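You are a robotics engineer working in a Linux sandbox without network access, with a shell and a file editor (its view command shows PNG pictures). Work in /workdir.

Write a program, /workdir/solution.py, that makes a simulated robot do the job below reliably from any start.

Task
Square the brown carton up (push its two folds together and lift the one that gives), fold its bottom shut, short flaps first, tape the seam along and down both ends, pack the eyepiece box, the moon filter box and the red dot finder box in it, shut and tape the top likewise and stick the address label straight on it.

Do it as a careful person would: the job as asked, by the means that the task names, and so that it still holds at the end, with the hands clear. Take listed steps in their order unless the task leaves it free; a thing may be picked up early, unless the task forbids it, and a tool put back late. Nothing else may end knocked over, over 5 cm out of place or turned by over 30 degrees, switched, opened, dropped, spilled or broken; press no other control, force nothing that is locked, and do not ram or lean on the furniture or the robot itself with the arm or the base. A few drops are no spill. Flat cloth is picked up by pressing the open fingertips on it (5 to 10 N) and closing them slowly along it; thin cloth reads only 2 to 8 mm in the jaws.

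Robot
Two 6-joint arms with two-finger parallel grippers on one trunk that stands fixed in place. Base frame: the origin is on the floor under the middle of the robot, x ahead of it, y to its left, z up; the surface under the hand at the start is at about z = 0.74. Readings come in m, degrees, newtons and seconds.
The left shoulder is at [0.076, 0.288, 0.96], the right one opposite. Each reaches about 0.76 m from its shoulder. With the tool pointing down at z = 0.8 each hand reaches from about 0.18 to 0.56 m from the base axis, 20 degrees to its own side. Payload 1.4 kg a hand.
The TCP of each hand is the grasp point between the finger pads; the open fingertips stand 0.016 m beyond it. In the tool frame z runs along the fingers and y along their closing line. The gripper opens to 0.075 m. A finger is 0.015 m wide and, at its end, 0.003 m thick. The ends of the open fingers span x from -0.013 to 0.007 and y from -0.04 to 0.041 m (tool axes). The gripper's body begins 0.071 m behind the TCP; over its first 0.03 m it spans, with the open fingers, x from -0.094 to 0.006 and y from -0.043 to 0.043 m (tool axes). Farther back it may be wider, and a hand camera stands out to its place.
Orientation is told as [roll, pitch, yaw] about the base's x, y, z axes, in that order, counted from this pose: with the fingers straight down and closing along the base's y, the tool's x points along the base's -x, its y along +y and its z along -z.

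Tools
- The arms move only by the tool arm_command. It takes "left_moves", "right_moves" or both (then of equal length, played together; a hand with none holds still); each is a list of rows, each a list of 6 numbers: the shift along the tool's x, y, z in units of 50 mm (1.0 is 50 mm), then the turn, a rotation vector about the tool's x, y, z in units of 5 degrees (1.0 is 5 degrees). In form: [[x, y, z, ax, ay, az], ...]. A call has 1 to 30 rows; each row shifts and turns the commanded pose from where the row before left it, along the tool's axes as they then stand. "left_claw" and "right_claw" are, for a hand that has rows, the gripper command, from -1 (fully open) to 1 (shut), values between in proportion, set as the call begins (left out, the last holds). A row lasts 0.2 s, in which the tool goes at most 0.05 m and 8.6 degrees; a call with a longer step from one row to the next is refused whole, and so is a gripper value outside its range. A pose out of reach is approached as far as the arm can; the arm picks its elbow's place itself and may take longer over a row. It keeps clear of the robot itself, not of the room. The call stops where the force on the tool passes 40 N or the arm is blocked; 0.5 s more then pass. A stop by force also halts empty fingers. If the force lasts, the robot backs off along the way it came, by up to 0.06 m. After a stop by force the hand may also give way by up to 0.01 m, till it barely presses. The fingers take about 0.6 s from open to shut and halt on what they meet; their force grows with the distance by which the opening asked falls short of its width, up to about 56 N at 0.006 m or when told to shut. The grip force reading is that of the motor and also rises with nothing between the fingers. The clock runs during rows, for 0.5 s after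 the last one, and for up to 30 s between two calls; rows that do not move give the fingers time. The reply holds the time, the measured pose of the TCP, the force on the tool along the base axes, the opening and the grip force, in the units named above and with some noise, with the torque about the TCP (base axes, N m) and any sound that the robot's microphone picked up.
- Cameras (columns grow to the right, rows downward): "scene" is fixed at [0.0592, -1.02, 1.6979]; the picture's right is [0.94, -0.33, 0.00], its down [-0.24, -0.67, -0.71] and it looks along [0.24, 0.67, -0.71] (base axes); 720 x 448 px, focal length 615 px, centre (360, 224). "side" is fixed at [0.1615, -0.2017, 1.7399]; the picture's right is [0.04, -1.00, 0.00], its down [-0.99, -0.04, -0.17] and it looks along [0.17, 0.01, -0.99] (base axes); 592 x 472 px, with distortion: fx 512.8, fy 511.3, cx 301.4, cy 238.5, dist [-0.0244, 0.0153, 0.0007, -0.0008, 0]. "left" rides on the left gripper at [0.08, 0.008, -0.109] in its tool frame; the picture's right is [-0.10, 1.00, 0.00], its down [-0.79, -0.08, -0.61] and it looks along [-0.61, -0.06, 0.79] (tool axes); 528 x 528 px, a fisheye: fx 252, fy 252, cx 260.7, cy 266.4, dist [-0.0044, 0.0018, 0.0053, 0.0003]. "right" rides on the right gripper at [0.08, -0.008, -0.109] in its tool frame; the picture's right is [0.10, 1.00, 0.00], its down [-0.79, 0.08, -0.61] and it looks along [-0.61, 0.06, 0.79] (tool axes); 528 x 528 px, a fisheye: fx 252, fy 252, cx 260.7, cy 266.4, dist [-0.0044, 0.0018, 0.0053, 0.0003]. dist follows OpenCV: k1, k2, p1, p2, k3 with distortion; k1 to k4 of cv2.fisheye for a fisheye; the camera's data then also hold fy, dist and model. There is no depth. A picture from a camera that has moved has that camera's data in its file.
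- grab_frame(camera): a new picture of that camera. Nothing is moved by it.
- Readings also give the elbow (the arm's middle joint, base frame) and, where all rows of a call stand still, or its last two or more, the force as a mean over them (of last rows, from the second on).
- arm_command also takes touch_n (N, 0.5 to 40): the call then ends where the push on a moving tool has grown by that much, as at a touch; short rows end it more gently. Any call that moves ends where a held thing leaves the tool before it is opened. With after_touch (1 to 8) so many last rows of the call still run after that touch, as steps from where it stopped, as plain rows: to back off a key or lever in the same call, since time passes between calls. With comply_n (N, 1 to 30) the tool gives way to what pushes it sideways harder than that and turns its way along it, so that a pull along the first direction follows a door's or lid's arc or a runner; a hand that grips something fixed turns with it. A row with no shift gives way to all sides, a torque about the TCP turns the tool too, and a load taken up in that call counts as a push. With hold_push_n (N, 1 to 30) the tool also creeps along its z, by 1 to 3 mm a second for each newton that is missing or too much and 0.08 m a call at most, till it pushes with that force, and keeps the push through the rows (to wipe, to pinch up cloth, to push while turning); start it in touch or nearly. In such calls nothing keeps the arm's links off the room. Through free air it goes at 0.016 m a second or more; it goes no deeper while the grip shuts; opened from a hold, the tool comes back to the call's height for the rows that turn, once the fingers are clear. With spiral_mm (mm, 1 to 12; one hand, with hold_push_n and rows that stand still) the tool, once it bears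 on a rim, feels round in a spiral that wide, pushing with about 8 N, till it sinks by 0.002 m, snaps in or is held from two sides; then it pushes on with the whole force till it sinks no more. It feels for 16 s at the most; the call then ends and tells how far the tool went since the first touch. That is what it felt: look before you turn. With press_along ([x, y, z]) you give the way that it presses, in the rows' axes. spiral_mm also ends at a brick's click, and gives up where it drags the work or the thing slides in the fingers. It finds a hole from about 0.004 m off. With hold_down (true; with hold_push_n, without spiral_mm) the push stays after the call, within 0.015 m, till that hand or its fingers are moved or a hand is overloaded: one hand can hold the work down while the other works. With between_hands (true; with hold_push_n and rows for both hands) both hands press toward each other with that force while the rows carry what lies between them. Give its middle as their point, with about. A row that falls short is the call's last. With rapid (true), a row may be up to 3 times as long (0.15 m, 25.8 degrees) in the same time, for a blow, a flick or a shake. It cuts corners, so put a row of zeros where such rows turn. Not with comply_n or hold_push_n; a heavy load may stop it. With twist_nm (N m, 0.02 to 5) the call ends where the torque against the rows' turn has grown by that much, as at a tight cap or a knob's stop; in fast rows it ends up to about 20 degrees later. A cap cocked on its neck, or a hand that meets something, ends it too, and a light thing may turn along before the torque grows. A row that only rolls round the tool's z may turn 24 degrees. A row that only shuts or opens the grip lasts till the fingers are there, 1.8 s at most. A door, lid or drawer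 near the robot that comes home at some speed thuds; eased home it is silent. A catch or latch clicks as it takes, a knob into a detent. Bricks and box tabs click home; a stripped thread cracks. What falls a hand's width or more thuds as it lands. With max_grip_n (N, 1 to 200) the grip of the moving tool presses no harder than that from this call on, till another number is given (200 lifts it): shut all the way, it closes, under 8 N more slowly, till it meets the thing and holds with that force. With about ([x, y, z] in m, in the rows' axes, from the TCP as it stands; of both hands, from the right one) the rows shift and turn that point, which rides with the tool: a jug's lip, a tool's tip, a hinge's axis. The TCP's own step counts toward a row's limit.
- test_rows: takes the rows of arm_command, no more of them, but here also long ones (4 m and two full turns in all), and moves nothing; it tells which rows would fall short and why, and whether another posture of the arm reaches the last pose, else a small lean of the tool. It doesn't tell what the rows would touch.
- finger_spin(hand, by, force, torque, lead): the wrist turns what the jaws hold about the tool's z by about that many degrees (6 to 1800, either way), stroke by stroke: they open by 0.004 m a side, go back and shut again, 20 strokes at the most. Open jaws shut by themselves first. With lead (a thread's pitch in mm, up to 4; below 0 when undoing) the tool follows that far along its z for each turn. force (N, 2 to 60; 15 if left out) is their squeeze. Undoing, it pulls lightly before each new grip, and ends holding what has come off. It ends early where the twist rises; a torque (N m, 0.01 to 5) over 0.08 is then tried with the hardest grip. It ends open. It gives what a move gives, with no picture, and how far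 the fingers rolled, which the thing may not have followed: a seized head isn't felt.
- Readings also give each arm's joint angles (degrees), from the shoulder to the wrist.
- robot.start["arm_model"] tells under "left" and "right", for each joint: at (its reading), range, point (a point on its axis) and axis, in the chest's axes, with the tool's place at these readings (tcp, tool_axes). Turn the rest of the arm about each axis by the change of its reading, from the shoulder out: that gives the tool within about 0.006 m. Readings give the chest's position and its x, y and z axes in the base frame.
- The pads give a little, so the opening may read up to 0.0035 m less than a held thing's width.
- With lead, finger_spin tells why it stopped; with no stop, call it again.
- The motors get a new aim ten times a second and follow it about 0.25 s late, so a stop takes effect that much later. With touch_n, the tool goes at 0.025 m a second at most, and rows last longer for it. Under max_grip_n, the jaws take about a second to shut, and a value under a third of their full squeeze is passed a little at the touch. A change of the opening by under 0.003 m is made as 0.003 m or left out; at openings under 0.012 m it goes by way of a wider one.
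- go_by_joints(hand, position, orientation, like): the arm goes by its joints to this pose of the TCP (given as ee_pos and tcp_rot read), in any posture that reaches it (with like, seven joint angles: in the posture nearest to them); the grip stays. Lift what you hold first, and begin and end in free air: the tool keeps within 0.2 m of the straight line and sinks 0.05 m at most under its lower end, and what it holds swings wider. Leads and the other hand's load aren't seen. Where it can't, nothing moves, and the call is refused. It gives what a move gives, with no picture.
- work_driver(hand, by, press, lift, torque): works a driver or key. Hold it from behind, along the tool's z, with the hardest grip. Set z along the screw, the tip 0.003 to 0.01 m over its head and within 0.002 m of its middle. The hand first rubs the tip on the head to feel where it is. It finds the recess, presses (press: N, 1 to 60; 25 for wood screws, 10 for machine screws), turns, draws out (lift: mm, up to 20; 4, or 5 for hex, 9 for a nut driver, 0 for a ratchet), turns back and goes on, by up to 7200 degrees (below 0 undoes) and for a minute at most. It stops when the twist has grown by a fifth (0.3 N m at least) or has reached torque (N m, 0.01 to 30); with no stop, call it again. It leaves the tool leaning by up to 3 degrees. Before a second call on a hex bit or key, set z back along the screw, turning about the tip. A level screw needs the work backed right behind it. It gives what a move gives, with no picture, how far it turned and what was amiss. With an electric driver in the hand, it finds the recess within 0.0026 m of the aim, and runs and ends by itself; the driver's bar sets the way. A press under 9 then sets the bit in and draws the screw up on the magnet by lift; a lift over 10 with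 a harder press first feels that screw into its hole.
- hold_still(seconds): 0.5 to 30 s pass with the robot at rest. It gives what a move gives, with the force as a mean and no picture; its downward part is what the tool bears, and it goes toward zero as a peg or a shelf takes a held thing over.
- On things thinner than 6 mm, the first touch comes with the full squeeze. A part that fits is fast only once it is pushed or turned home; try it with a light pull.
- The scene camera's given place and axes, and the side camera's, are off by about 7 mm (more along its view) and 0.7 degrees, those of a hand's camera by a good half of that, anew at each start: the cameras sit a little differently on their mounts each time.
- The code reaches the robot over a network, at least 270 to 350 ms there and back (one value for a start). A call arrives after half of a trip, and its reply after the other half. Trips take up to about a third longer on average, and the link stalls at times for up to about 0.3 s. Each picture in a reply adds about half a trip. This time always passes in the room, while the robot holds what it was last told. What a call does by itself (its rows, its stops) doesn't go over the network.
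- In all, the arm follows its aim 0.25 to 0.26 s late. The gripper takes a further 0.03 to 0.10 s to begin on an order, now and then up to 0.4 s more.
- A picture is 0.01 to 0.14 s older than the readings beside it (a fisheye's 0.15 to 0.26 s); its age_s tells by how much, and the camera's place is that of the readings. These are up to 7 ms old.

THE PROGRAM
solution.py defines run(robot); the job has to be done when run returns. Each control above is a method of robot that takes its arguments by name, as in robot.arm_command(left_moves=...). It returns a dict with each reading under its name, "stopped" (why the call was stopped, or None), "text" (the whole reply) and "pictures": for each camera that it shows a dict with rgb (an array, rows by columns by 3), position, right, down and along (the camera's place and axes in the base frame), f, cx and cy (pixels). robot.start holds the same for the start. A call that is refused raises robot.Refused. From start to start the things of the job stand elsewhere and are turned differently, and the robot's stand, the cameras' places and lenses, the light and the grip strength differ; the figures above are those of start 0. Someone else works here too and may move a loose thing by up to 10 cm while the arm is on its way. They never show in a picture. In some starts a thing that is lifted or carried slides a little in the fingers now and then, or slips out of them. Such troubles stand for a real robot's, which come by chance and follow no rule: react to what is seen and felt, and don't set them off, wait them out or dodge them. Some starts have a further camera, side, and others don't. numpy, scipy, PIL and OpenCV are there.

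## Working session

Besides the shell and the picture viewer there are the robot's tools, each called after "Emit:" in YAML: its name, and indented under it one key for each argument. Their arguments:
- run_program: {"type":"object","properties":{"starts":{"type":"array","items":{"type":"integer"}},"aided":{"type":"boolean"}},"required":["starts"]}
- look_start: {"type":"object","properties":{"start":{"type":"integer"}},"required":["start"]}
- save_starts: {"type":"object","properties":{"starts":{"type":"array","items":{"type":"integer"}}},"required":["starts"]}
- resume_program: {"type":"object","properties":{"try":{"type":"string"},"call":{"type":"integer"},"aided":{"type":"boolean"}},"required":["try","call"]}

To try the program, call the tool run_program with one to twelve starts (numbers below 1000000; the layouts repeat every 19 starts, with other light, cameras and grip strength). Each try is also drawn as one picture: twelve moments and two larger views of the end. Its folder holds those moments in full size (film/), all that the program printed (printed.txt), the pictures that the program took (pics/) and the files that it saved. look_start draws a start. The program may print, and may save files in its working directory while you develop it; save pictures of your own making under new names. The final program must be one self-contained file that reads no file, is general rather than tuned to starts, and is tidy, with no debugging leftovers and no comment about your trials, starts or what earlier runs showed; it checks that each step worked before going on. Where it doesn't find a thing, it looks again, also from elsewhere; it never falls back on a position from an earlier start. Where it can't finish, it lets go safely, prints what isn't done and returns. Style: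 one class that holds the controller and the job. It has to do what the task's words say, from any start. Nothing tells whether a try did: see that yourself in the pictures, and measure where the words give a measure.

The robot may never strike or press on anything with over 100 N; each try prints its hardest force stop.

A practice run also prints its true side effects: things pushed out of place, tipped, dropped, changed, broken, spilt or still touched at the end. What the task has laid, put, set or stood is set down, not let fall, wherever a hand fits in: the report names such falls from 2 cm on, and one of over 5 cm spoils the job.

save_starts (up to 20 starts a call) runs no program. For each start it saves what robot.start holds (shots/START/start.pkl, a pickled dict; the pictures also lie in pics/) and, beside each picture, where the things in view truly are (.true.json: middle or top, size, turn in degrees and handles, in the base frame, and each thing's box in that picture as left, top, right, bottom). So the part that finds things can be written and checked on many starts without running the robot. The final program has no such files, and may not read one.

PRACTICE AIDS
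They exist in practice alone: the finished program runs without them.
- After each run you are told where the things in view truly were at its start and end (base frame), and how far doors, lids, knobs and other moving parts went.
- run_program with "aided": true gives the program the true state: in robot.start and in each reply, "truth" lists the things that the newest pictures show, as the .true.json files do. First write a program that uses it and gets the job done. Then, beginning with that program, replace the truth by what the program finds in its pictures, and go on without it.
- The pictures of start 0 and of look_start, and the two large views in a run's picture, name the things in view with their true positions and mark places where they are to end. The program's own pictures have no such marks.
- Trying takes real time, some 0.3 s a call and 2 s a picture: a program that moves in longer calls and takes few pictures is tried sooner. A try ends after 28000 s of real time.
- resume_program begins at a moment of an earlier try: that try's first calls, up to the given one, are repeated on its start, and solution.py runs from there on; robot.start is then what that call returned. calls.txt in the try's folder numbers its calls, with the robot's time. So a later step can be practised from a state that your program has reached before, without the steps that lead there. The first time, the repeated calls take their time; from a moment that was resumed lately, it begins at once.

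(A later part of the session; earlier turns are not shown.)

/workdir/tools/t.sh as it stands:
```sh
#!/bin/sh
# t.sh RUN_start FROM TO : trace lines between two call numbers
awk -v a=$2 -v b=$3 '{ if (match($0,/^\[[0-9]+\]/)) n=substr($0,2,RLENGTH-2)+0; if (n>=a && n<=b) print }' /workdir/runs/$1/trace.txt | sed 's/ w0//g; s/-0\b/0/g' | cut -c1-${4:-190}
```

```bash
cd /workdir; tools/t.sh 058_start4 0 300 170 | grep -v -E "travel|settle"
```

```text
  84 bend l1.4/t36a176c-144 r0.7/t63a-111c-131
[88] 205 bend |l 364,-75,1001 e-5,14,1 F0,2,2 w30 |r 480,-239,930 e11,-13,-5 F3,-3,0 C=357,-175,866,-55,90 rB=2 lB=12
[89] 207 bend |l 371,-88,996 e-4,17,8 F-2,3,3 w30 |r 479,-239,930 e17,-19,-6 F3,-4,0 rB=4 lB=26
[90] 208 bend |l 376,-93,987 e0,7,18 F-3,4,3 w30 |r 477,-240,931 e7,-8,-2 F-1,-1,-1 C=355,-175,867,-56,90 lB=38
[91] 209 bend |l 381,-98,975 e4,-1,27 F-1,1,4 w30 |r 479,-242,931 e-1,-2,0 F-1,0,-2 rB=1 lB=49 W=85 fB=-3
[92] 210 bend |l 385,-108,960 e9,-8,30 F0,2,4 w30 |r 483,-244,933 e-4,3,2 F-2,0,0 C=357,-178,866,-56,90 lB=67
[93] 211 bend |l 388,-113,936 e10,-11,26 F-1,1,3 w30 |r 485,-247,933 e0,3,5 F1,0,0 lB=92 W=88
[94] 213 bend |l 388,-112,926 e13,-14,29 F2,-2,3 w30 |r 484,-247,929 e0,1,-2 F2,-1,0 lB=103
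[96] 216 bend |l 377,-97,1007 e-2,0,4 F-2,3,0 w30 |r 490,-260,952 e-1,1,1 F1,0,1 lB=56
  track 100 sc66 at 421,-140,866 y123 err -3,0,0 y0.2 W88/87 fl 1,55,-1,1 {'lB': 56} guess -1,-3,0 y-2
  100 bend r1.1/t54a-124c-180 l0.2/t18a150c166
[103] 228 bend |l 348,-46,916 e-13,26,-8 F-5,6,-1 |r 460,-220,988 e15,-17,-1 F4,-5,1 w30 C=355,-178,868,-58,90 rB=12 W=86
[104] 229 bend |l 348,-47,917 e-14,27,-14 F-1,3,2 |r 458,-209,981 e23,-20,2 F1,-3,1 w30 C=358,-178,867,-56,90 rB=26
[105] 230 bend |l 345,-42,917 e-11,16,-8 F-2,1,2 |r 457,-198,979 e24,-17,6 F5,-3,2 w30 C=358,-174,867,-55,90 rB=31
[106] 231 bend |l 344,-39,916 e-7,6,-1 F0,0,3 |r 452,-188,974 e22,-14,10 F3,-4,2 w30 C=358,-172,866,-54,90 rB=42 bB=0
[107] 233 bend |l 343,-39,916 e-2,-1,7 F1,0,2 |r 449,-178,968 e22,-9,16 F3,-2,4 w30 rB=53
[108] 234 bend |l 342,-36,913 e-1,-2,9 F0,1,2 |r 447,-173,959 e22,-5,19 F2,-3,4 w30 rB=63 bB=-2 fT=0
[109] 235 bend |l 341,-35,912 e-3,3,4 F-2,4,1 |r 442,-171,945 e21,-3,22 F4,0,4 w30 rB=79
[110] 236 bend |l 341,-35,912 e-3,4,4 F-1,2,0 |r 440,-170,935 e21,1,29 F2,-1,4 w30 rB=89 W=88
[112] 240 bend |l 334,-24,932 e1,-4,-3 F2,-2,1 |r 450,-194,1006 e-2,0,-9 F1,1,-1 w30 C=356,-172,866,-55,90 rB=47
  track 116 sc64 at 419,-129,866 y125 err -2,1,0 y0.5 W88/88 fl -1,57,-1,49 {'lB': 56, 'rB': 47} guess -2,11,0 y2
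  116 bend l3.1/t36a160c-144 r0.1/t27a-110c-88
[120] 252 bend |l 375,-70,959 e-2,1,8 F-2,1,2 |r 453,-193,950 e5,-5,2 F3,0,2 C=354,-168,866,-55,90 rB=58 lB=58 W=86
[121] 254 bend |l 380,-75,949 e-2,4,9 F-4,4,2 |r 453,-183,947 e5,-11,8 F-1,-3,2 C=356,-168,866,-54,90 lB=71 rB=66
[122] 255 bend |l 384,-77,938 e3,2,19 F0,1,4 |r 453,-178,936 e6,-11,10 F2,-2,2 C=359,-168,866,-54,90 lB=85 rB=81
[123] 256 bend |l 386,-80,920 e7,-2,17 F-1,1,3 |r 455,-175,929 e9,-9,12 F1,-3,6 C=362,-166,866,-54,90 lB=104 rB=91 fT=-2
[124] 258 bend |l 387,-83,912 e11,-7,19 F-1,1,1 |r 455,-172,924 e12,-6,20 F-1,-2,5 lB=111 rB=96
[125] 259 bend |l 385,-83,908 e12,-9,20 F-1,0,2 |r 456,-172,915 e16,-4,23 F1,-1,7 C=364,-163,866,-54,90 lB=114 rB=108
[126] 260 bend |l 380,-80,901 e12,-14,21 F-1,0,1 |r 452,-169,895 e13,5,16 F0,0,3 C=362,-164,866,-54,90 lB=122 rB=127 fB=-1
[127] 261 bend |l 374,-70,889 e10,-15,18 F0,-2,2 |r 454,-177,888 e10,11,16 F0,2,5 lB=141 rB=136 fT=0
[128] 262 bend |l 373,-67,887 e9,-17,17 F1,-2,1 |r 458,-183,885 e11,15,16 F0,3,3 lB=145 rB=144
[130] 270 bend |l 385,-87,983 e-1,1,6 F-1,2,-2 |r 447,-169,976 e-1,-2,-10 F0,0,0 C=361,-168,866,-54,90 rB=86 lB=86 W=88
  track 134 sc66 at 422,-125,866 y126 err -2,0,0 y0.1 W89/88 fl -2,87,0,87 {'lB': 86, 'rB': 86} guess 3,4,0 y0
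== 134 fold_short_flaps t=273 cpu=5 wall=80
  134 bend l0.4/t63a105c171 r0.1/t36a-106c-54
[138] 282 bend |l 473,-77,992 e18,11,-4 F4,2,1 w30 |r 360,-181,950 e-13,-8,-9 F-3,-1,0 C=361,-166,866,-53,90 fB=2 bB=5
[139] 284 bend |l 462,-85,991 e45,15,15 F7,3,3 w30 |r 359,-182,951 e-21,-14,-18 F-2,-4,0 C=359,-168,866,-53,90 fB=4 bB=15 bT=0
[140] 285 bend |l 459,-91,990 e45,15,24 F7,5,4 w30 |r 355,-184,950 e-14,-11,-9 F-1,-4,2 C=356,-170,866,-54,90 fT=3
[141] 286 bend |l 453,-99,988 e47,13,30 F5,3,6 w30 |r 351,-185,947 e-13,-12,-8 F-2,-3,1 C=354,-173,866,-56,90 bB=22
[142] 287 bend |l 442,-106,980 e42,8,31 F7,3,4 w30 |r 349,-185,943 e-12,-10,-4 F-5,-2,2 bB=39
[143] 288 bend |l 439,-113,973 e41,4,35 F5,2,4 w30 |r 348,-185,940 e-14,-7,-7 F-3,-1,-1 C=352,-174,866,-56,90 fB=2 bB=48 rB=88 fT=5
[144] 289 bend |l 433,-118,969 e39,-1,41 F5,0,7 w30 |r 348,-186,940 e-15,-6,-8 F-3,0,0 bB=57
[145] 290 bend |l 427,-119,957 e37,-5,44 F5,0,6 w30 |r 349,-186,940 e-17,-4,-8 F-6,-1,0 bB=72 lB=88
[146] 292 bend |l 427,-119,952 e37,-10,53 F4,-1,6 w30 |r 350,-186,941 e-20,-4,-10 F-5,0,-1 bB=76
[147] 293 bend |l 423,-117,946 e36,-11,49 F5,0,3 w30 |r 352,-186,941 e-22,-4,-12 F-5,0,-1 C=354,-173,866,-56,90 bB=85 fT=3
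[149] 298 bend |l 447,-96,1012 e-3,-1,-11 F-2,1,-2 w30 |r 336,-194,966 e-2,-1,-6 F1,0,0 bB=47 lB=86
  track 153 sc64 at 416,-132,866 y124 err -2,-1,0 y0.1 W89/89 fl 47,86,0,88 {'lB': 86, 'bB': 47, 'rB': 88} guess -6,-6,0 y-2
  153 bend r0.5/t27a-110c-57 l0.1/t45a116c-173
[157] 309 bend |l 479,-78,912 e24,13,-3 F6,1,1 |r 373,-171,996 e-17,-12,-9 F-4,-3,0 w30 C=353,-172,868,-56,90 fB=9
[158] 310 bend |l 477,-78,912 e28,20,-5 F2,5,1 |r 377,-161,992 e-26,-21,-10 F-4,-5,2 w30 C=349,-168,866,-57,90 fB=19
[159] 312 bend |l 481,-76,912 e16,13,-2 F0,4,-1 |r 389,-153,987 e-18,-20,-1 F-5,-3,4 w30 C=352,-167,866,-57,90 fB=31 bT=3
[160] 313 bend |l 485,-73,913 e6,10,-4 F2,1,0 |r 400,-143,977 e-8,-15,7 F-4,-4,4 w30 C=353,-162,866,-58,90 fB=47 lB=88
[161] 314 bend |l 489,-74,918 e-2,6,-2 F-1,2,0 |r 409,-135,962 e7,-7,17 F-1,-2,5 w30 C=355,-159,866,-59,90 fB=64
[162] 315 bend |l 491,-74,913 e-2,1,-8 F2,-1,0 |r 414,-132,948 e13,-4,21 F0,-1,6 w30 fB=80 fT=0
[164] 320 bend |l 501,-66,943 e0,-3,9 F-2,1,0 |r 386,-151,1015 e0,-1,-6 F-1,0,-2 w30 C=353,-159,866,-58,90 fB=44
  track 168 sc69 at 418,-120,866 y122 err -2,0,0 y0.2 W88/88 fl 46,89,42,89 {'lB': 88, 'fB': 44, 'bB': 46, 'rB': 88} guess 2,11,0 y-2
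== 168 fold_long_flaps t=322 cpu=8 wall=129
```

```bash
cd /workdir; wc -l src/*.py
```

```text
  196 src/a_geometry.py
  114 src/b_things.py
  359 src/c_vision.py
  179 src/d_planning.py
  247 src/e_strokes.py
  269 src/f_control.py
  180 src/g_job.py
 1544 total
```

```bash
cd /workdir; cat src/a_geometry.py src/b_things.py src/d_planning.py
```

```text
"""Erects a flat carton, tapes its bottom, packs it, tapes its top and labels it.

Lengths are in metres, forces in newtons, joint angles in radians and all other angles in degrees.
"""
import copy
import itertools
from collections import namedtuple

import cv2
import numpy as np
from scipy.interpolate import interp1d
from scipy.sparse.csgraph import dijkstra
from scipy.spatial.transform import Rotation, Slerp

X, Y, Z = np.eye(3)
LEFT, RIGHT = HANDS = ("left", "right")
SIDE, OTHER = {LEFT: 1, RIGHT: -1}, {LEFT: RIGHT, RIGHT: LEFT}
TABLE = 0.74


# ---------------------------------------------------------------- geometry

Box = namedtuple("Box", "centre half axes")


def vec(*values):
    return np.array(values, float)


def norm(v):
    return np.linalg.norm(v, axis=-1)


def dot(a, b):
    return (a * b).sum(-1)


def unit(v):
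    return v / (norm(v)[..., None] + 1e-12)


def cos(degrees):
    return np.cos(np.radians(degrees))


def sin(degrees):
    return np.sin(np.radians(degrees))


def heading(yaw):
    return vec(cos(yaw), sin(yaw), 0)


def turn(axis, degrees):
    return Rotation.from_rotvec(np.multiply.outer(np.radians(degrees), axis)).as_matrix()


def wrapped(degrees, period=360):
    return (degrees + period / 2) % period - period / 2


def block(centre, size, axes=np.eye(3)):
    return Box(vec(*centre), vec(*size) / 2, axes)


def placed(boxes, origin, axes):
    return [Box(origin + axes @ box.centre, box.half, axes @ box.axes) for box in boxes]


def distance(points, boxes):
    """Signed distance from each point to the nearest box."""
    points = np.asarray(points, np.float32)
    nearest = np.full(points.shape[:-1], 1.0, np.float32)
    flat = points.reshape(-1, 3).T
    for centre, half, axes in boxes:
        beyond = np.abs(np.float32(axes.T) @ flat - np.float32(centre @ axes)[:, None]) - np.float32(half)[:, None]
        gap = np.sqrt((np.maximum(beyond, 0) ** 2).sum(0)) + np.minimum(beyond.max(0), 0)
        nearest = np.minimum(nearest, gap.reshape(nearest.shape))
    return nearest


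def hidden(points, eye, boxes):
    """Whether a box stands between the eye and each point."""
    result = np.zeros(len(points), bool)
    for centre, half, axes in boxes:
        start, way = (eye - centre) @ axes, (points - eye) @ axes + 1e-12
        inner = np.maximum(half - 0.0002, 0)
        near, far = (-inner - start) / way, (inner - start) / way
        enter, leave = np.minimum(near, far).max(1), np.maximum(near, far).min(1)
        result |= (enter < leave) & (enter < 1) & (leave > 0)
    return result


# ---------------------------------------------------------------- the arms

JOINT_RANGE = np.radians([[-148, 173], [-88, 118], [2, 175], [-88, 88], [2, 178], [-118, 118]])
JOINT_STIFFNESS = vec(80, 80, 80, 10, 10, 10)
UPPER_ARM, FOREARM, FOREARM_KINK = 0.264, 0.2522, np.radians(13.75)
TOOL_DOWN = np.diag([-1.0, 1.0, -1.0])
TIP = 0.016
OPEN = 0.075

Arm = namedtuple("Arm", "tcp axes pivots spindles")


def forward(hand, joints):
    """The tool's pose and each joint's place and axis, for one or many sets of joint angles."""
    side = SIDE[hand]
    q = np.moveaxis(joints, -1, 0)[..., None]
    out = X * np.cos(q[0]) - side * Y * np.sin(q[0])
    across = np.cross(Z, out)

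    def pitched(angle):
        return out * np.sin(angle) + Z * np.cos(angle)

    base = vec(0.06, 0.3 * side, 0.96) + 0 * out
    shoulder = base + 0.02 * out
    elbow = shoulder + UPPER_ARM * pitched(q[1])
    wrist = elbow + FOREARM * pitched(q[1] + q[2] - FOREARM_KINK)
    link = pitched(q[1] + q[2] + q[3])
    head = wrist + 0.074 * link
    z = link * np.sin(q[4]) - side * across * np.cos(q[4])
    unrolled = np.cross(across, link)
    x = unrolled * np.cos(q[5]) - side * np.cross(z, unrolled) * np.sin(q[5])
    return Arm(head + 0.1663 * z + 0.044 * x, np.stack([x, np.cross(z, x), z], -1),
               np.stack([base, shoulder, elbow, wrist, head, head], -2),
               np.stack([-side * Z + 0 * out, across, across, across, -side * unrolled, -side * z], -2))


def inverse(hand, tcp, axes):
    """Joint angles for one or many tool poses; NaN where the arm is too short."""
    side = SIDE[hand]
    x, z = axes[..., 0], axes[..., 2]
    head = tcp - 0.1663 * z - 0.044 * x - vec(0.06, 0.3 * side, 0.96)
    out = unit(head * vec(1, 1, 0))
    across = np.cross(Z, out)
    pitch = (np.arctan2(dot(z, out), z[..., 2]) + 1) % (2 * np.pi) - 1
    reach, rise = dot(head, out) - 0.02 - 0.074 * np.sin(pitch), head[..., 2] - 0.074 * np.cos(pitch)
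    with np.errstate(invalid="ignore"):
        bend = np.arccos((reach ** 2 + rise ** 2 - UPPER_ARM ** 2 - FOREARM ** 2) / (2 * UPPER_ARM * FOREARM))
    lift = np.arctan2(reach, rise) - np.arctan2(FOREARM * np.sin(bend), UPPER_ARM + FOREARM * np.cos(bend))
    unrolled = np.cross(across, out * np.sin(pitch)[..., None] + Z * np.cos(pitch)[..., None])
    return np.stack([-side * np.arctan2(out[..., 1], out[..., 0]), lift, bend + FOREARM_KINK,
                     pitch - lift - bend - FOREARM_KINK, np.arccos(np.clip(-side * dot(z, across), -1, 1)),
                     -side * np.arctan2(dot(x, np.cross(z, unrolled)), dot(x, unrolled))], -1)


def leeway(joints):
    """Degrees to the nearest joint limit or to the stretched elbow."""
    room = np.minimum(joints - JOINT_RANGE[:, 0], JOINT_RANGE[:, 1] - joints)
    room[..., 2] -= FOREARM_KINK + 0.1
    return np.degrees(np.nan_to_num(room.min(-1), nan=-1))


def levers(arm, point):
    """How fast a point on the hand moves with each joint."""
    return np.cross(arm.spindles, point[..., None, :] - arm.pivots)


def fingertip(axes, way, width=0.0):
    """The fingertips' foremost point along a way, from the TCP."""
    corners = [(x, y * (width / 2 + 0.003), TIP) for x in (-0.013, 0.007) for y in (-1, 1)]
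    corners = vec(*corners) @ np.swapaxes(axes, -1, -2)
    weight = np.exp(corners @ unit(way) / 0.0007)[..., None]
    return (weight * corners).sum(-2) / weight.sum(-2)


def hand_spheres(hand, width):
    """Spheres (x, y, z, radius; tool frame) that fill the fingers, the gripper's body and the camera."""
    spheres = []
    for depth, count in ((0.08, 2), (0.18, 3), (0.3, 3), (0.45, 4), (0.62, 4), (0.8, 5), (1.0, 5)):
        radius = 0.0015 + 0.0115 * depth
        for x, side in itertools.product(np.linspace(0.007 - radius, -0.007 - 0.080 * depth ** 1.25, count), (-1, 1)):
            spheres.append((x, side * (width / 2 + radius), 0.0145 - 0.0725 * depth, min(radius, 0.013 + 0.05 * x)))
    spheres += [(x, y, -0.074, 0.014) for x in np.linspace(-0.008, -0.081, 4) for y in np.linspace(-0.034, 0.034, 4)]
    spheres += [(-0.044, 0, z, 0.03) for z in (-0.1, -0.135, -0.17)]
    spheres += [(x, 0.008 * SIDE[hand], -0.12, 0.008) for x in np.linspace(0, 0.06, 5)]
    return vec(*spheres, (0.088, 0.008 * SIDE[hand], -0.117, 0.019))


def arm_spheres(hand, joints, tool):
    """Centres and radii of spheres that fill the whole arm, with the given ones on its tool."""
    arm = forward(hand, joints)
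    _, shoulder, elbow, wrist, head, _ = np.moveaxis(arm.pivots, -2, 0)
    across, outward = arm.spindles[..., 1, :], SIDE[hand] * arm.spindles[..., 4, :]
    knee = elbow + 0.058 * np.cross(unit(wrist - elbow), across) + 0.014 * unit(wrist - elbow)
    links = [(head + 0.045 * outward, head + 0.072 * outward, 2, 0.034), (wrist, head + 0.05 * outward, 2, 0.036),
             (knee, wrist, 7, 0.04), (shoulder, elbow, 6, 0.045)]
    centres = [np.linspace(start, end, count, axis=-2) for start, end, count, _ in links]
    radii = [np.full(count, radius) for _, _, count, radius in links]
    carried = arm.tcp[..., None, :] + tool[:, :3] @ np.swapaxes(arm.axes, -1, -2)
    return np.concatenate([carried] + centres, -2), np.concatenate([tool[:, 3]] + radii)


MOUNT = block((0.03, 0, 0.8175), (0.284, 0.864, 0.079))


# ---------------------------------------------------------------- the things

LENGTH, WIDTH, HEIGHT, FLAP, PLY = 0.21, 0.15, 0.101, 0.075, 0.0035
HINGE = (0.051, 0.047)
GOODS = {"red dot finder box": ((0.04, 0.1, 0.04), "orange"),
         "eyepiece box": ((0.044, 0.075, 0.044), "blue"),
         "moon filter box": ((0.045, 0.05, 0.025), "green")}
BOARD = (0.19, 0.12, 0.009)
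LABEL = (0.076, 0.114, 0.0006)
REEL, ROLLER = vec(0.036, 0.01, 0), vec(0.1415, -0.05, 0)


def carton_parts(corner, *flaps):
    """Four walls, four upper flaps and four lower flaps, each four in the order -y, +x, +y, -x."""
    half_side = WIDTH / 2 * heading(corner)
    corners = [x * LENGTH / 2 * X + y * half_side for x, y in ((-1, -1), (1, -1), (1, 1), (-1, 1))]
    parts = [None] * 12
    for i in range(4):
        start, end = corners[i], corners[(i + 1) % 4]
        middle, along, span = (start + end) / 2, unit(end - start), norm(end - start)
        out = vec(along[1], -along[0], 0)
        parts[i] = block(middle + out * PLY / 2, (span, PLY, HEIGHT), np.column_stack([along, -out, Z]))
        for index, up in ((i, Z), (4 + i, -Z)):
            way, face = up * cos(flaps[index]) - out * sin(flaps[index]), out * cos(flaps[index]) + up * sin(flaps[index])
            parts[4 + index] = block(middle + HINGE[i % 2] * up + FLAP / 2 * way + PLY / 2 * face,
                                     (span - 0.008, PLY, FLAP), np.column_stack([along, face, way]))
    return parts


def drum(centre, radius, height, count):
    width = 2 * radius * np.tan(np.pi / 2 / count)
    return [block(centre, (2 * radius, width, height), turn(Z, 180 * i / count)) for i in range(count)]


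def solid(*size):
    return [block((0, 0, 0), size)]


def gun_parts():
    return [block((-0.088, -0.017, 0), (0.128, 0.02, 0.03)), *drum(REEL, 0.052, 0.047, 6),
            *drum(REEL, 0.035, 0.053, 5), block(ROLLER, (0.022, 0.022, 0.052))]


def feeder_parts():
    return [block((0, 0, 0), LABEL), block((0, 0.029, -0.039), (0.117, 0.107, 0.072))]


def sign_parts():
    return [block((0.074, 0, 0.128), (0.002, 0.418, 0.296), turn(Y, 30))]


def table_parts():
    return [block((0.5, -0.4, -0.02), (1.0, 1.6, 0.04))]


class Thing:
    """Boxes with a state: x, y, z, yaw, pitch, roll and the numbers that its shape depends on."""

    def __init__(self, parts, position, yaw=0, pitch=0, roll=0, shape=(), colour=None):
        self.parts, self.colour = parts, colour
        self.state = vec(*position, yaw, pitch, roll, *shape)

    @property
    def centre(self):
        return self.state[:3].copy()

    @property
    def yaw(self):
        return self.state[3]

    @property
    def axes(self):
        return Rotation.from_euler("ZYX", self.state[3:6], degrees=True).as_matrix()

    @property
    def boxes(self):
        return placed(self.parts(*self.state[6:]), self.centre, self.axes)

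    def changed(self, index, values):
        other = copy.copy(self)
        other.state = self.state.copy()
        other.state[index] = values
        return other

    def posed(self, centre, axes):
        return self.changed(slice(6), np.r_[centre, Rotation.from_matrix(axes).as_euler("ZYX", degrees=True)])


class Outline:
    """Points along the edges of a thing, which follow it when its state changes."""

    def __init__(self, thing, step):
        boxes, rows = thing.boxes, []
        for (index, box), axis in itertools.product(enumerate(boxes), range(3)):
            count = int(2 * box.half[axis] / step + 0.3)
            along, first, second = np.roll(np.eye(3), -axis, 0)
            for a, b, i in itertools.product((-first, first), (-second, second), range(count)):
                rows.append((index, a + b + along * ((2 * i + 1) / count - 1), along, a, b))
        self.owner = np.array([row[0] for row in rows])
        self.local = np.array([row[1:] for row in rows])
        points = self.of(thing)[:, 0]
        free = np.all([(self.owner == i) | (distance(points, [box]) > 0.0001) for i, box in enumerate(boxes)], 0)
        self.owner, self.local = self.owner[free], self.local[free]

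    def of(self, thing):
        """For each point: its place, the way of its edge and the normals of the two faces that meet there."""
        centres, halves, axes = (np.array(column)[self.owner] for column in zip(*thing.boxes))
        edges = self.local.copy()
        edges[:, 0] *= halves
        edges = edges @ np.swapaxes(axes, 1, 2)
        edges[:, 0] += centres
        return edges



# ---------------------------------------------------------------- planning

ZERO = np.zeros(3)
JOINT_TRAVEL = vec(0.45, 0.4, 0.3, 0.33, 0.33, 0.3)
FEASIBLE = 30

# The point to be at. With a way, the fingertips lead along it; work holds the boxes of the thing being worked on.
Step = namedtuple("Step", "point way force twist work", defaults=(None, ZERO, np.eye(3), ()))


def orientations(step, spins):
    """Orientations of the tool, evenly spread between straight down and level."""
    return np.concatenate([turn(heading(azimuth), lean) @ turn(Z, np.arange(0, 360, 360 / spins)) @ TOOL_DOWN
                           for lean in np.arange(0, 89, step)
                           for azimuth in np.linspace(0, 360, max(1, int(360 * sin(lean) / step)), endpoint=False)])


ANY = orientations(9, 24)


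def apart(axes, other):
    """The angle between orientations."""
    return np.degrees(np.arccos(np.clip(((axes * other).sum((-1, -2)) - 1) / 2, -1, 1)))


def between_spheres(own, other):
    """For each of the own spheres the gap to the nearest of the others."""
    (a, own_radii), (b, other_radii) = own, other
    a, b = np.float32(a), np.float32(b)
    squares = (a * a).sum(-1)[..., None] + (b * b).sum(-1)[..., None, :] - 2 * a @ np.swapaxes(b, -1, -2)
    return (np.sqrt(np.abs(squares)) - np.float32(other_radii)).min(-1) - own_radii


class Hand:
    """A hand with its opening and what it holds: a thing, given in the tool's frame, of some weight."""

    def __init__(self, name, calibration, width=0.0, held=None, weight=0.0):
        self.name, self.calibration, self.width, self.held, self.weight = name, calibration, width, held, weight
        self.tool = hand_spheres(name, width)
        if held:
            points = Outline(held, 0.03).of(held)[:, 0]
            self.tool = np.vstack([self.tool, np.c_[points, np.full(len(points), 0.002)]])

    def set(self, width, held=None, weight=0.0):
        return Hand(self.name, self.calibration, width, held, weight)

    def spheres(self, joints):
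        return arm_spheres(self.name, joints, self.tool)

    def order(self, joints):
        """The readings to ask for, so that the joints truly stand so under the load."""
        if self.held:
            arm = forward(self.name, joints)
            joints = joints + levers(arm, arm.tcp + arm.axes @ self.held.centre) @ Z * self.weight / JOINT_STIFFNESS
        return joints - self.calibration.offsets(self.name)


class Reach:
    """A hand that is to pass through steps, in one of the orientations offered, with a point of its tool."""

    def __init__(self, hand, steps, offered, dislike=0, at=ZERO, berth=0.012):
        self.hand, self.steps, self.offered, self.at, self.berth = hand, steps, offered, at, berth
        self.dislike = dislike + np.zeros(len(offered))
        self.axes, self.bias, self.cost = None, ZERO, np.inf

    def prefer(self, joints):
        """Prefers the orientations in which the first step is a short way from these joint angles."""
        way = norm((self.joints(self.steps[0], self.offered)[0] - joints) * JOINT_TRAVEL)
        self.dislike = self.dislike + np.nan_to_num(way / 0.6) ** 2

    def working_point(self, step, axes):
        return axes @ self.at if step.way is None else fingertip(axes, step.way, self.hand.width)

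    def joints(self, step, axes=None):
        """The joint angles at the step, and those from which the soft joints give way to them under its force."""
        axes, point = step.twist @ (self.axes if axes is None else axes), step.point + self.bias
        joints = inverse(self.hand.name, point - self.working_point(step, axes), axes)
        return joints, joints + levers(forward(self.hand.name, joints), point) @ step.force / JOINT_STIFFNESS

    def strain(self):
        """What each orientation costs by dislike, by nearness to the joints' limits and by giving way."""
        cost, fit = np.full(len(self.offered), np.inf), np.flatnonzero(self.dislike < FEASIBLE)
        room, lag = np.full(len(fit), 90.0), np.zeros(len(fit))
        for step in self.steps:
            joints, pushing = self.joints(step, self.offered[fit])
            order = self.hand.order(pushing)
            room = np.minimum(room, np.minimum(leeway(self.hand.order(joints)), leeway(order) + 3))
            lag = np.maximum(lag, norm(forward(self.hand.name, order).tcp - forward(self.hand.name, joints).tcp))
            fit, room, lag = fit[room > 4], room[room > 4], lag[room > 4]
        cost[fit] = self.dislike[fit] + (np.maximum(18 - room, 0) / 6) ** 2 + (np.maximum(lag - 0.085, 0) / 0.022) ** 2
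        return cost

    def crowding(self, axes, boxes, others):
        """By how much the hand comes too near to the boxes, the work and the other arm, for each orientation."""
        worst = np.zeros(len(axes))
        for i in range(max(len(places) for places in [self.steps] + others)):
            step = self.steps[min(i, len(self.steps) - 1)]
            centres, radii = spheres = self.hand.spheres(self.joints(step, axes)[0])
            berth = np.clip(0.13 * norm(centres - step.point) - 0.003, -0.003, self.berth)
            lack = berth + radii - distance(centres, boxes + list(step.work))
            for places in others:
                lack = np.maximum(lack, self.berth - between_spheres(spheres, places[min(i, len(places) - 1)]))
            worst = np.maximum(worst, lack.max(-1))
        return worst

    def choose(self, strain, boxes, others):
        order, best = np.argsort(strain), (FEASIBLE, None)
        for chunk in np.split(order, [8, 32, *range(96, len(order), 128)]):
            chunk = chunk[strain[chunk] < best[0] - 0.05]
            if len(chunk):
                cost = strain[chunk] + (self.crowding(self.offered[chunk], boxes, others) / 0.003) ** 2
                best = min(best, (cost.min(), self.offered[chunk[cost.argmin()]]), key=lambda pair: pair[0])
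        return best


def plan(reaches, boxes, parked=()):
    """Gives each reach its orientation and returns the cost, which is infinite if they cannot be done."""
    strains, least = {reach: reach.strain() for reach in reaches}, np.inf
    for order in itertools.permutations(reaches):
        others, choices = [[spheres] for spheres in parked], {}
        for reach in order:
            cost, axes = reach.choose(strains[reach], boxes, others)
            if axes is None:
                break
            choices[reach] = cost, axes
            others.append([reach.hand.spheres(reach.joints(step, axes)[0]) for step in reach.steps])
        if not choices:
            break
        if len(choices) == len(reaches) and sum(cost for cost, _ in choices.values()) < least:
            least = sum(cost for cost, _ in choices.values())
            for reach in reaches:
                reach.cost, reach.axes = choices[reach]
    return least


def resampled(path, count):
    lengths = np.r_[0, np.cumsum(norm(np.diff(path, axis=0) * JOINT_TRAVEL) + 1e-9)]
    return np.transpose([np.interp(np.linspace(0, lengths[-1], count), lengths, joint) for joint in np.transpose(path)])


def route(hand, start, goal, boxes, other, berth):
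    """Joint angles that lead the hand through free air from start to goal, or None."""
    def gaps(joints):
        centres, radii = spheres = hand.spheres(joints)
        return centres, np.minimum(distance(centres, boxes) - radii, between_spheres(spheres, other))

    def free(joints):
        centres, gap = gaps(joints)
        needed = np.min([0.1 * norm(centres - place) + room - 0.004 for place, room in ends], 0)
        return (gap > np.minimum(needed, berth)).all(-1)

    ends, nodes, chance = [gaps(start), gaps(goal)], [], np.random.default_rng(0)
    for arm in (forward(hand.name, start), forward(hand.name, goal)):
        for back, up in ((0.04, 0), (0.09, 0), (0, 0.05), (0, 0.11), (0, 0.18), (0.05, 0.05), (0.07, 0.12)):
            nodes.append(inverse(hand.name, arm.tcp - back * arm.axes[:, 2] + up * Z, arm.axes))
    high = [nodes[3], nodes[10], start, goal, inverse(hand.name, vec(0.3, 0.3 * SIDE[hand.name], 1.05), TOOL_DOWN)]
    high = np.array([node for node in high if np.isfinite(node).all()])
    scatter = chance.dirichlet(np.full(len(high), 0.5), 120) @ high + chance.normal(0, 0.2, (120, 6))
    nodes = np.vstack([nodes, scatter])
    nodes = nodes[leeway(hand.order(nodes)) > 3]
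    nodes = np.vstack([start, goal, nodes[free(nodes)][:60]])
    lengths, checked = norm((nodes[:, None] - nodes) * JOINT_TRAVEL) + 0.03, set()
    while len(checked) < 400:
        before, path = dijkstra(lengths, indices=1, return_predecessors=True)[1], [0]
        if before[0] < 0:
            break
        while path[-1] != 1:
            path.append(before[path[-1]])
        for edge in zip(path, path[1:]):
            if edge not in checked:
                checked.add(edge)
                if not free(np.linspace(*nodes[list(edge)], int(lengths[edge] / 0.018) + 2)).all():
                    lengths[edge] = lengths[edge[::-1]] = np.inf
                    break
        else:
            return nodes[path]
    return None
```

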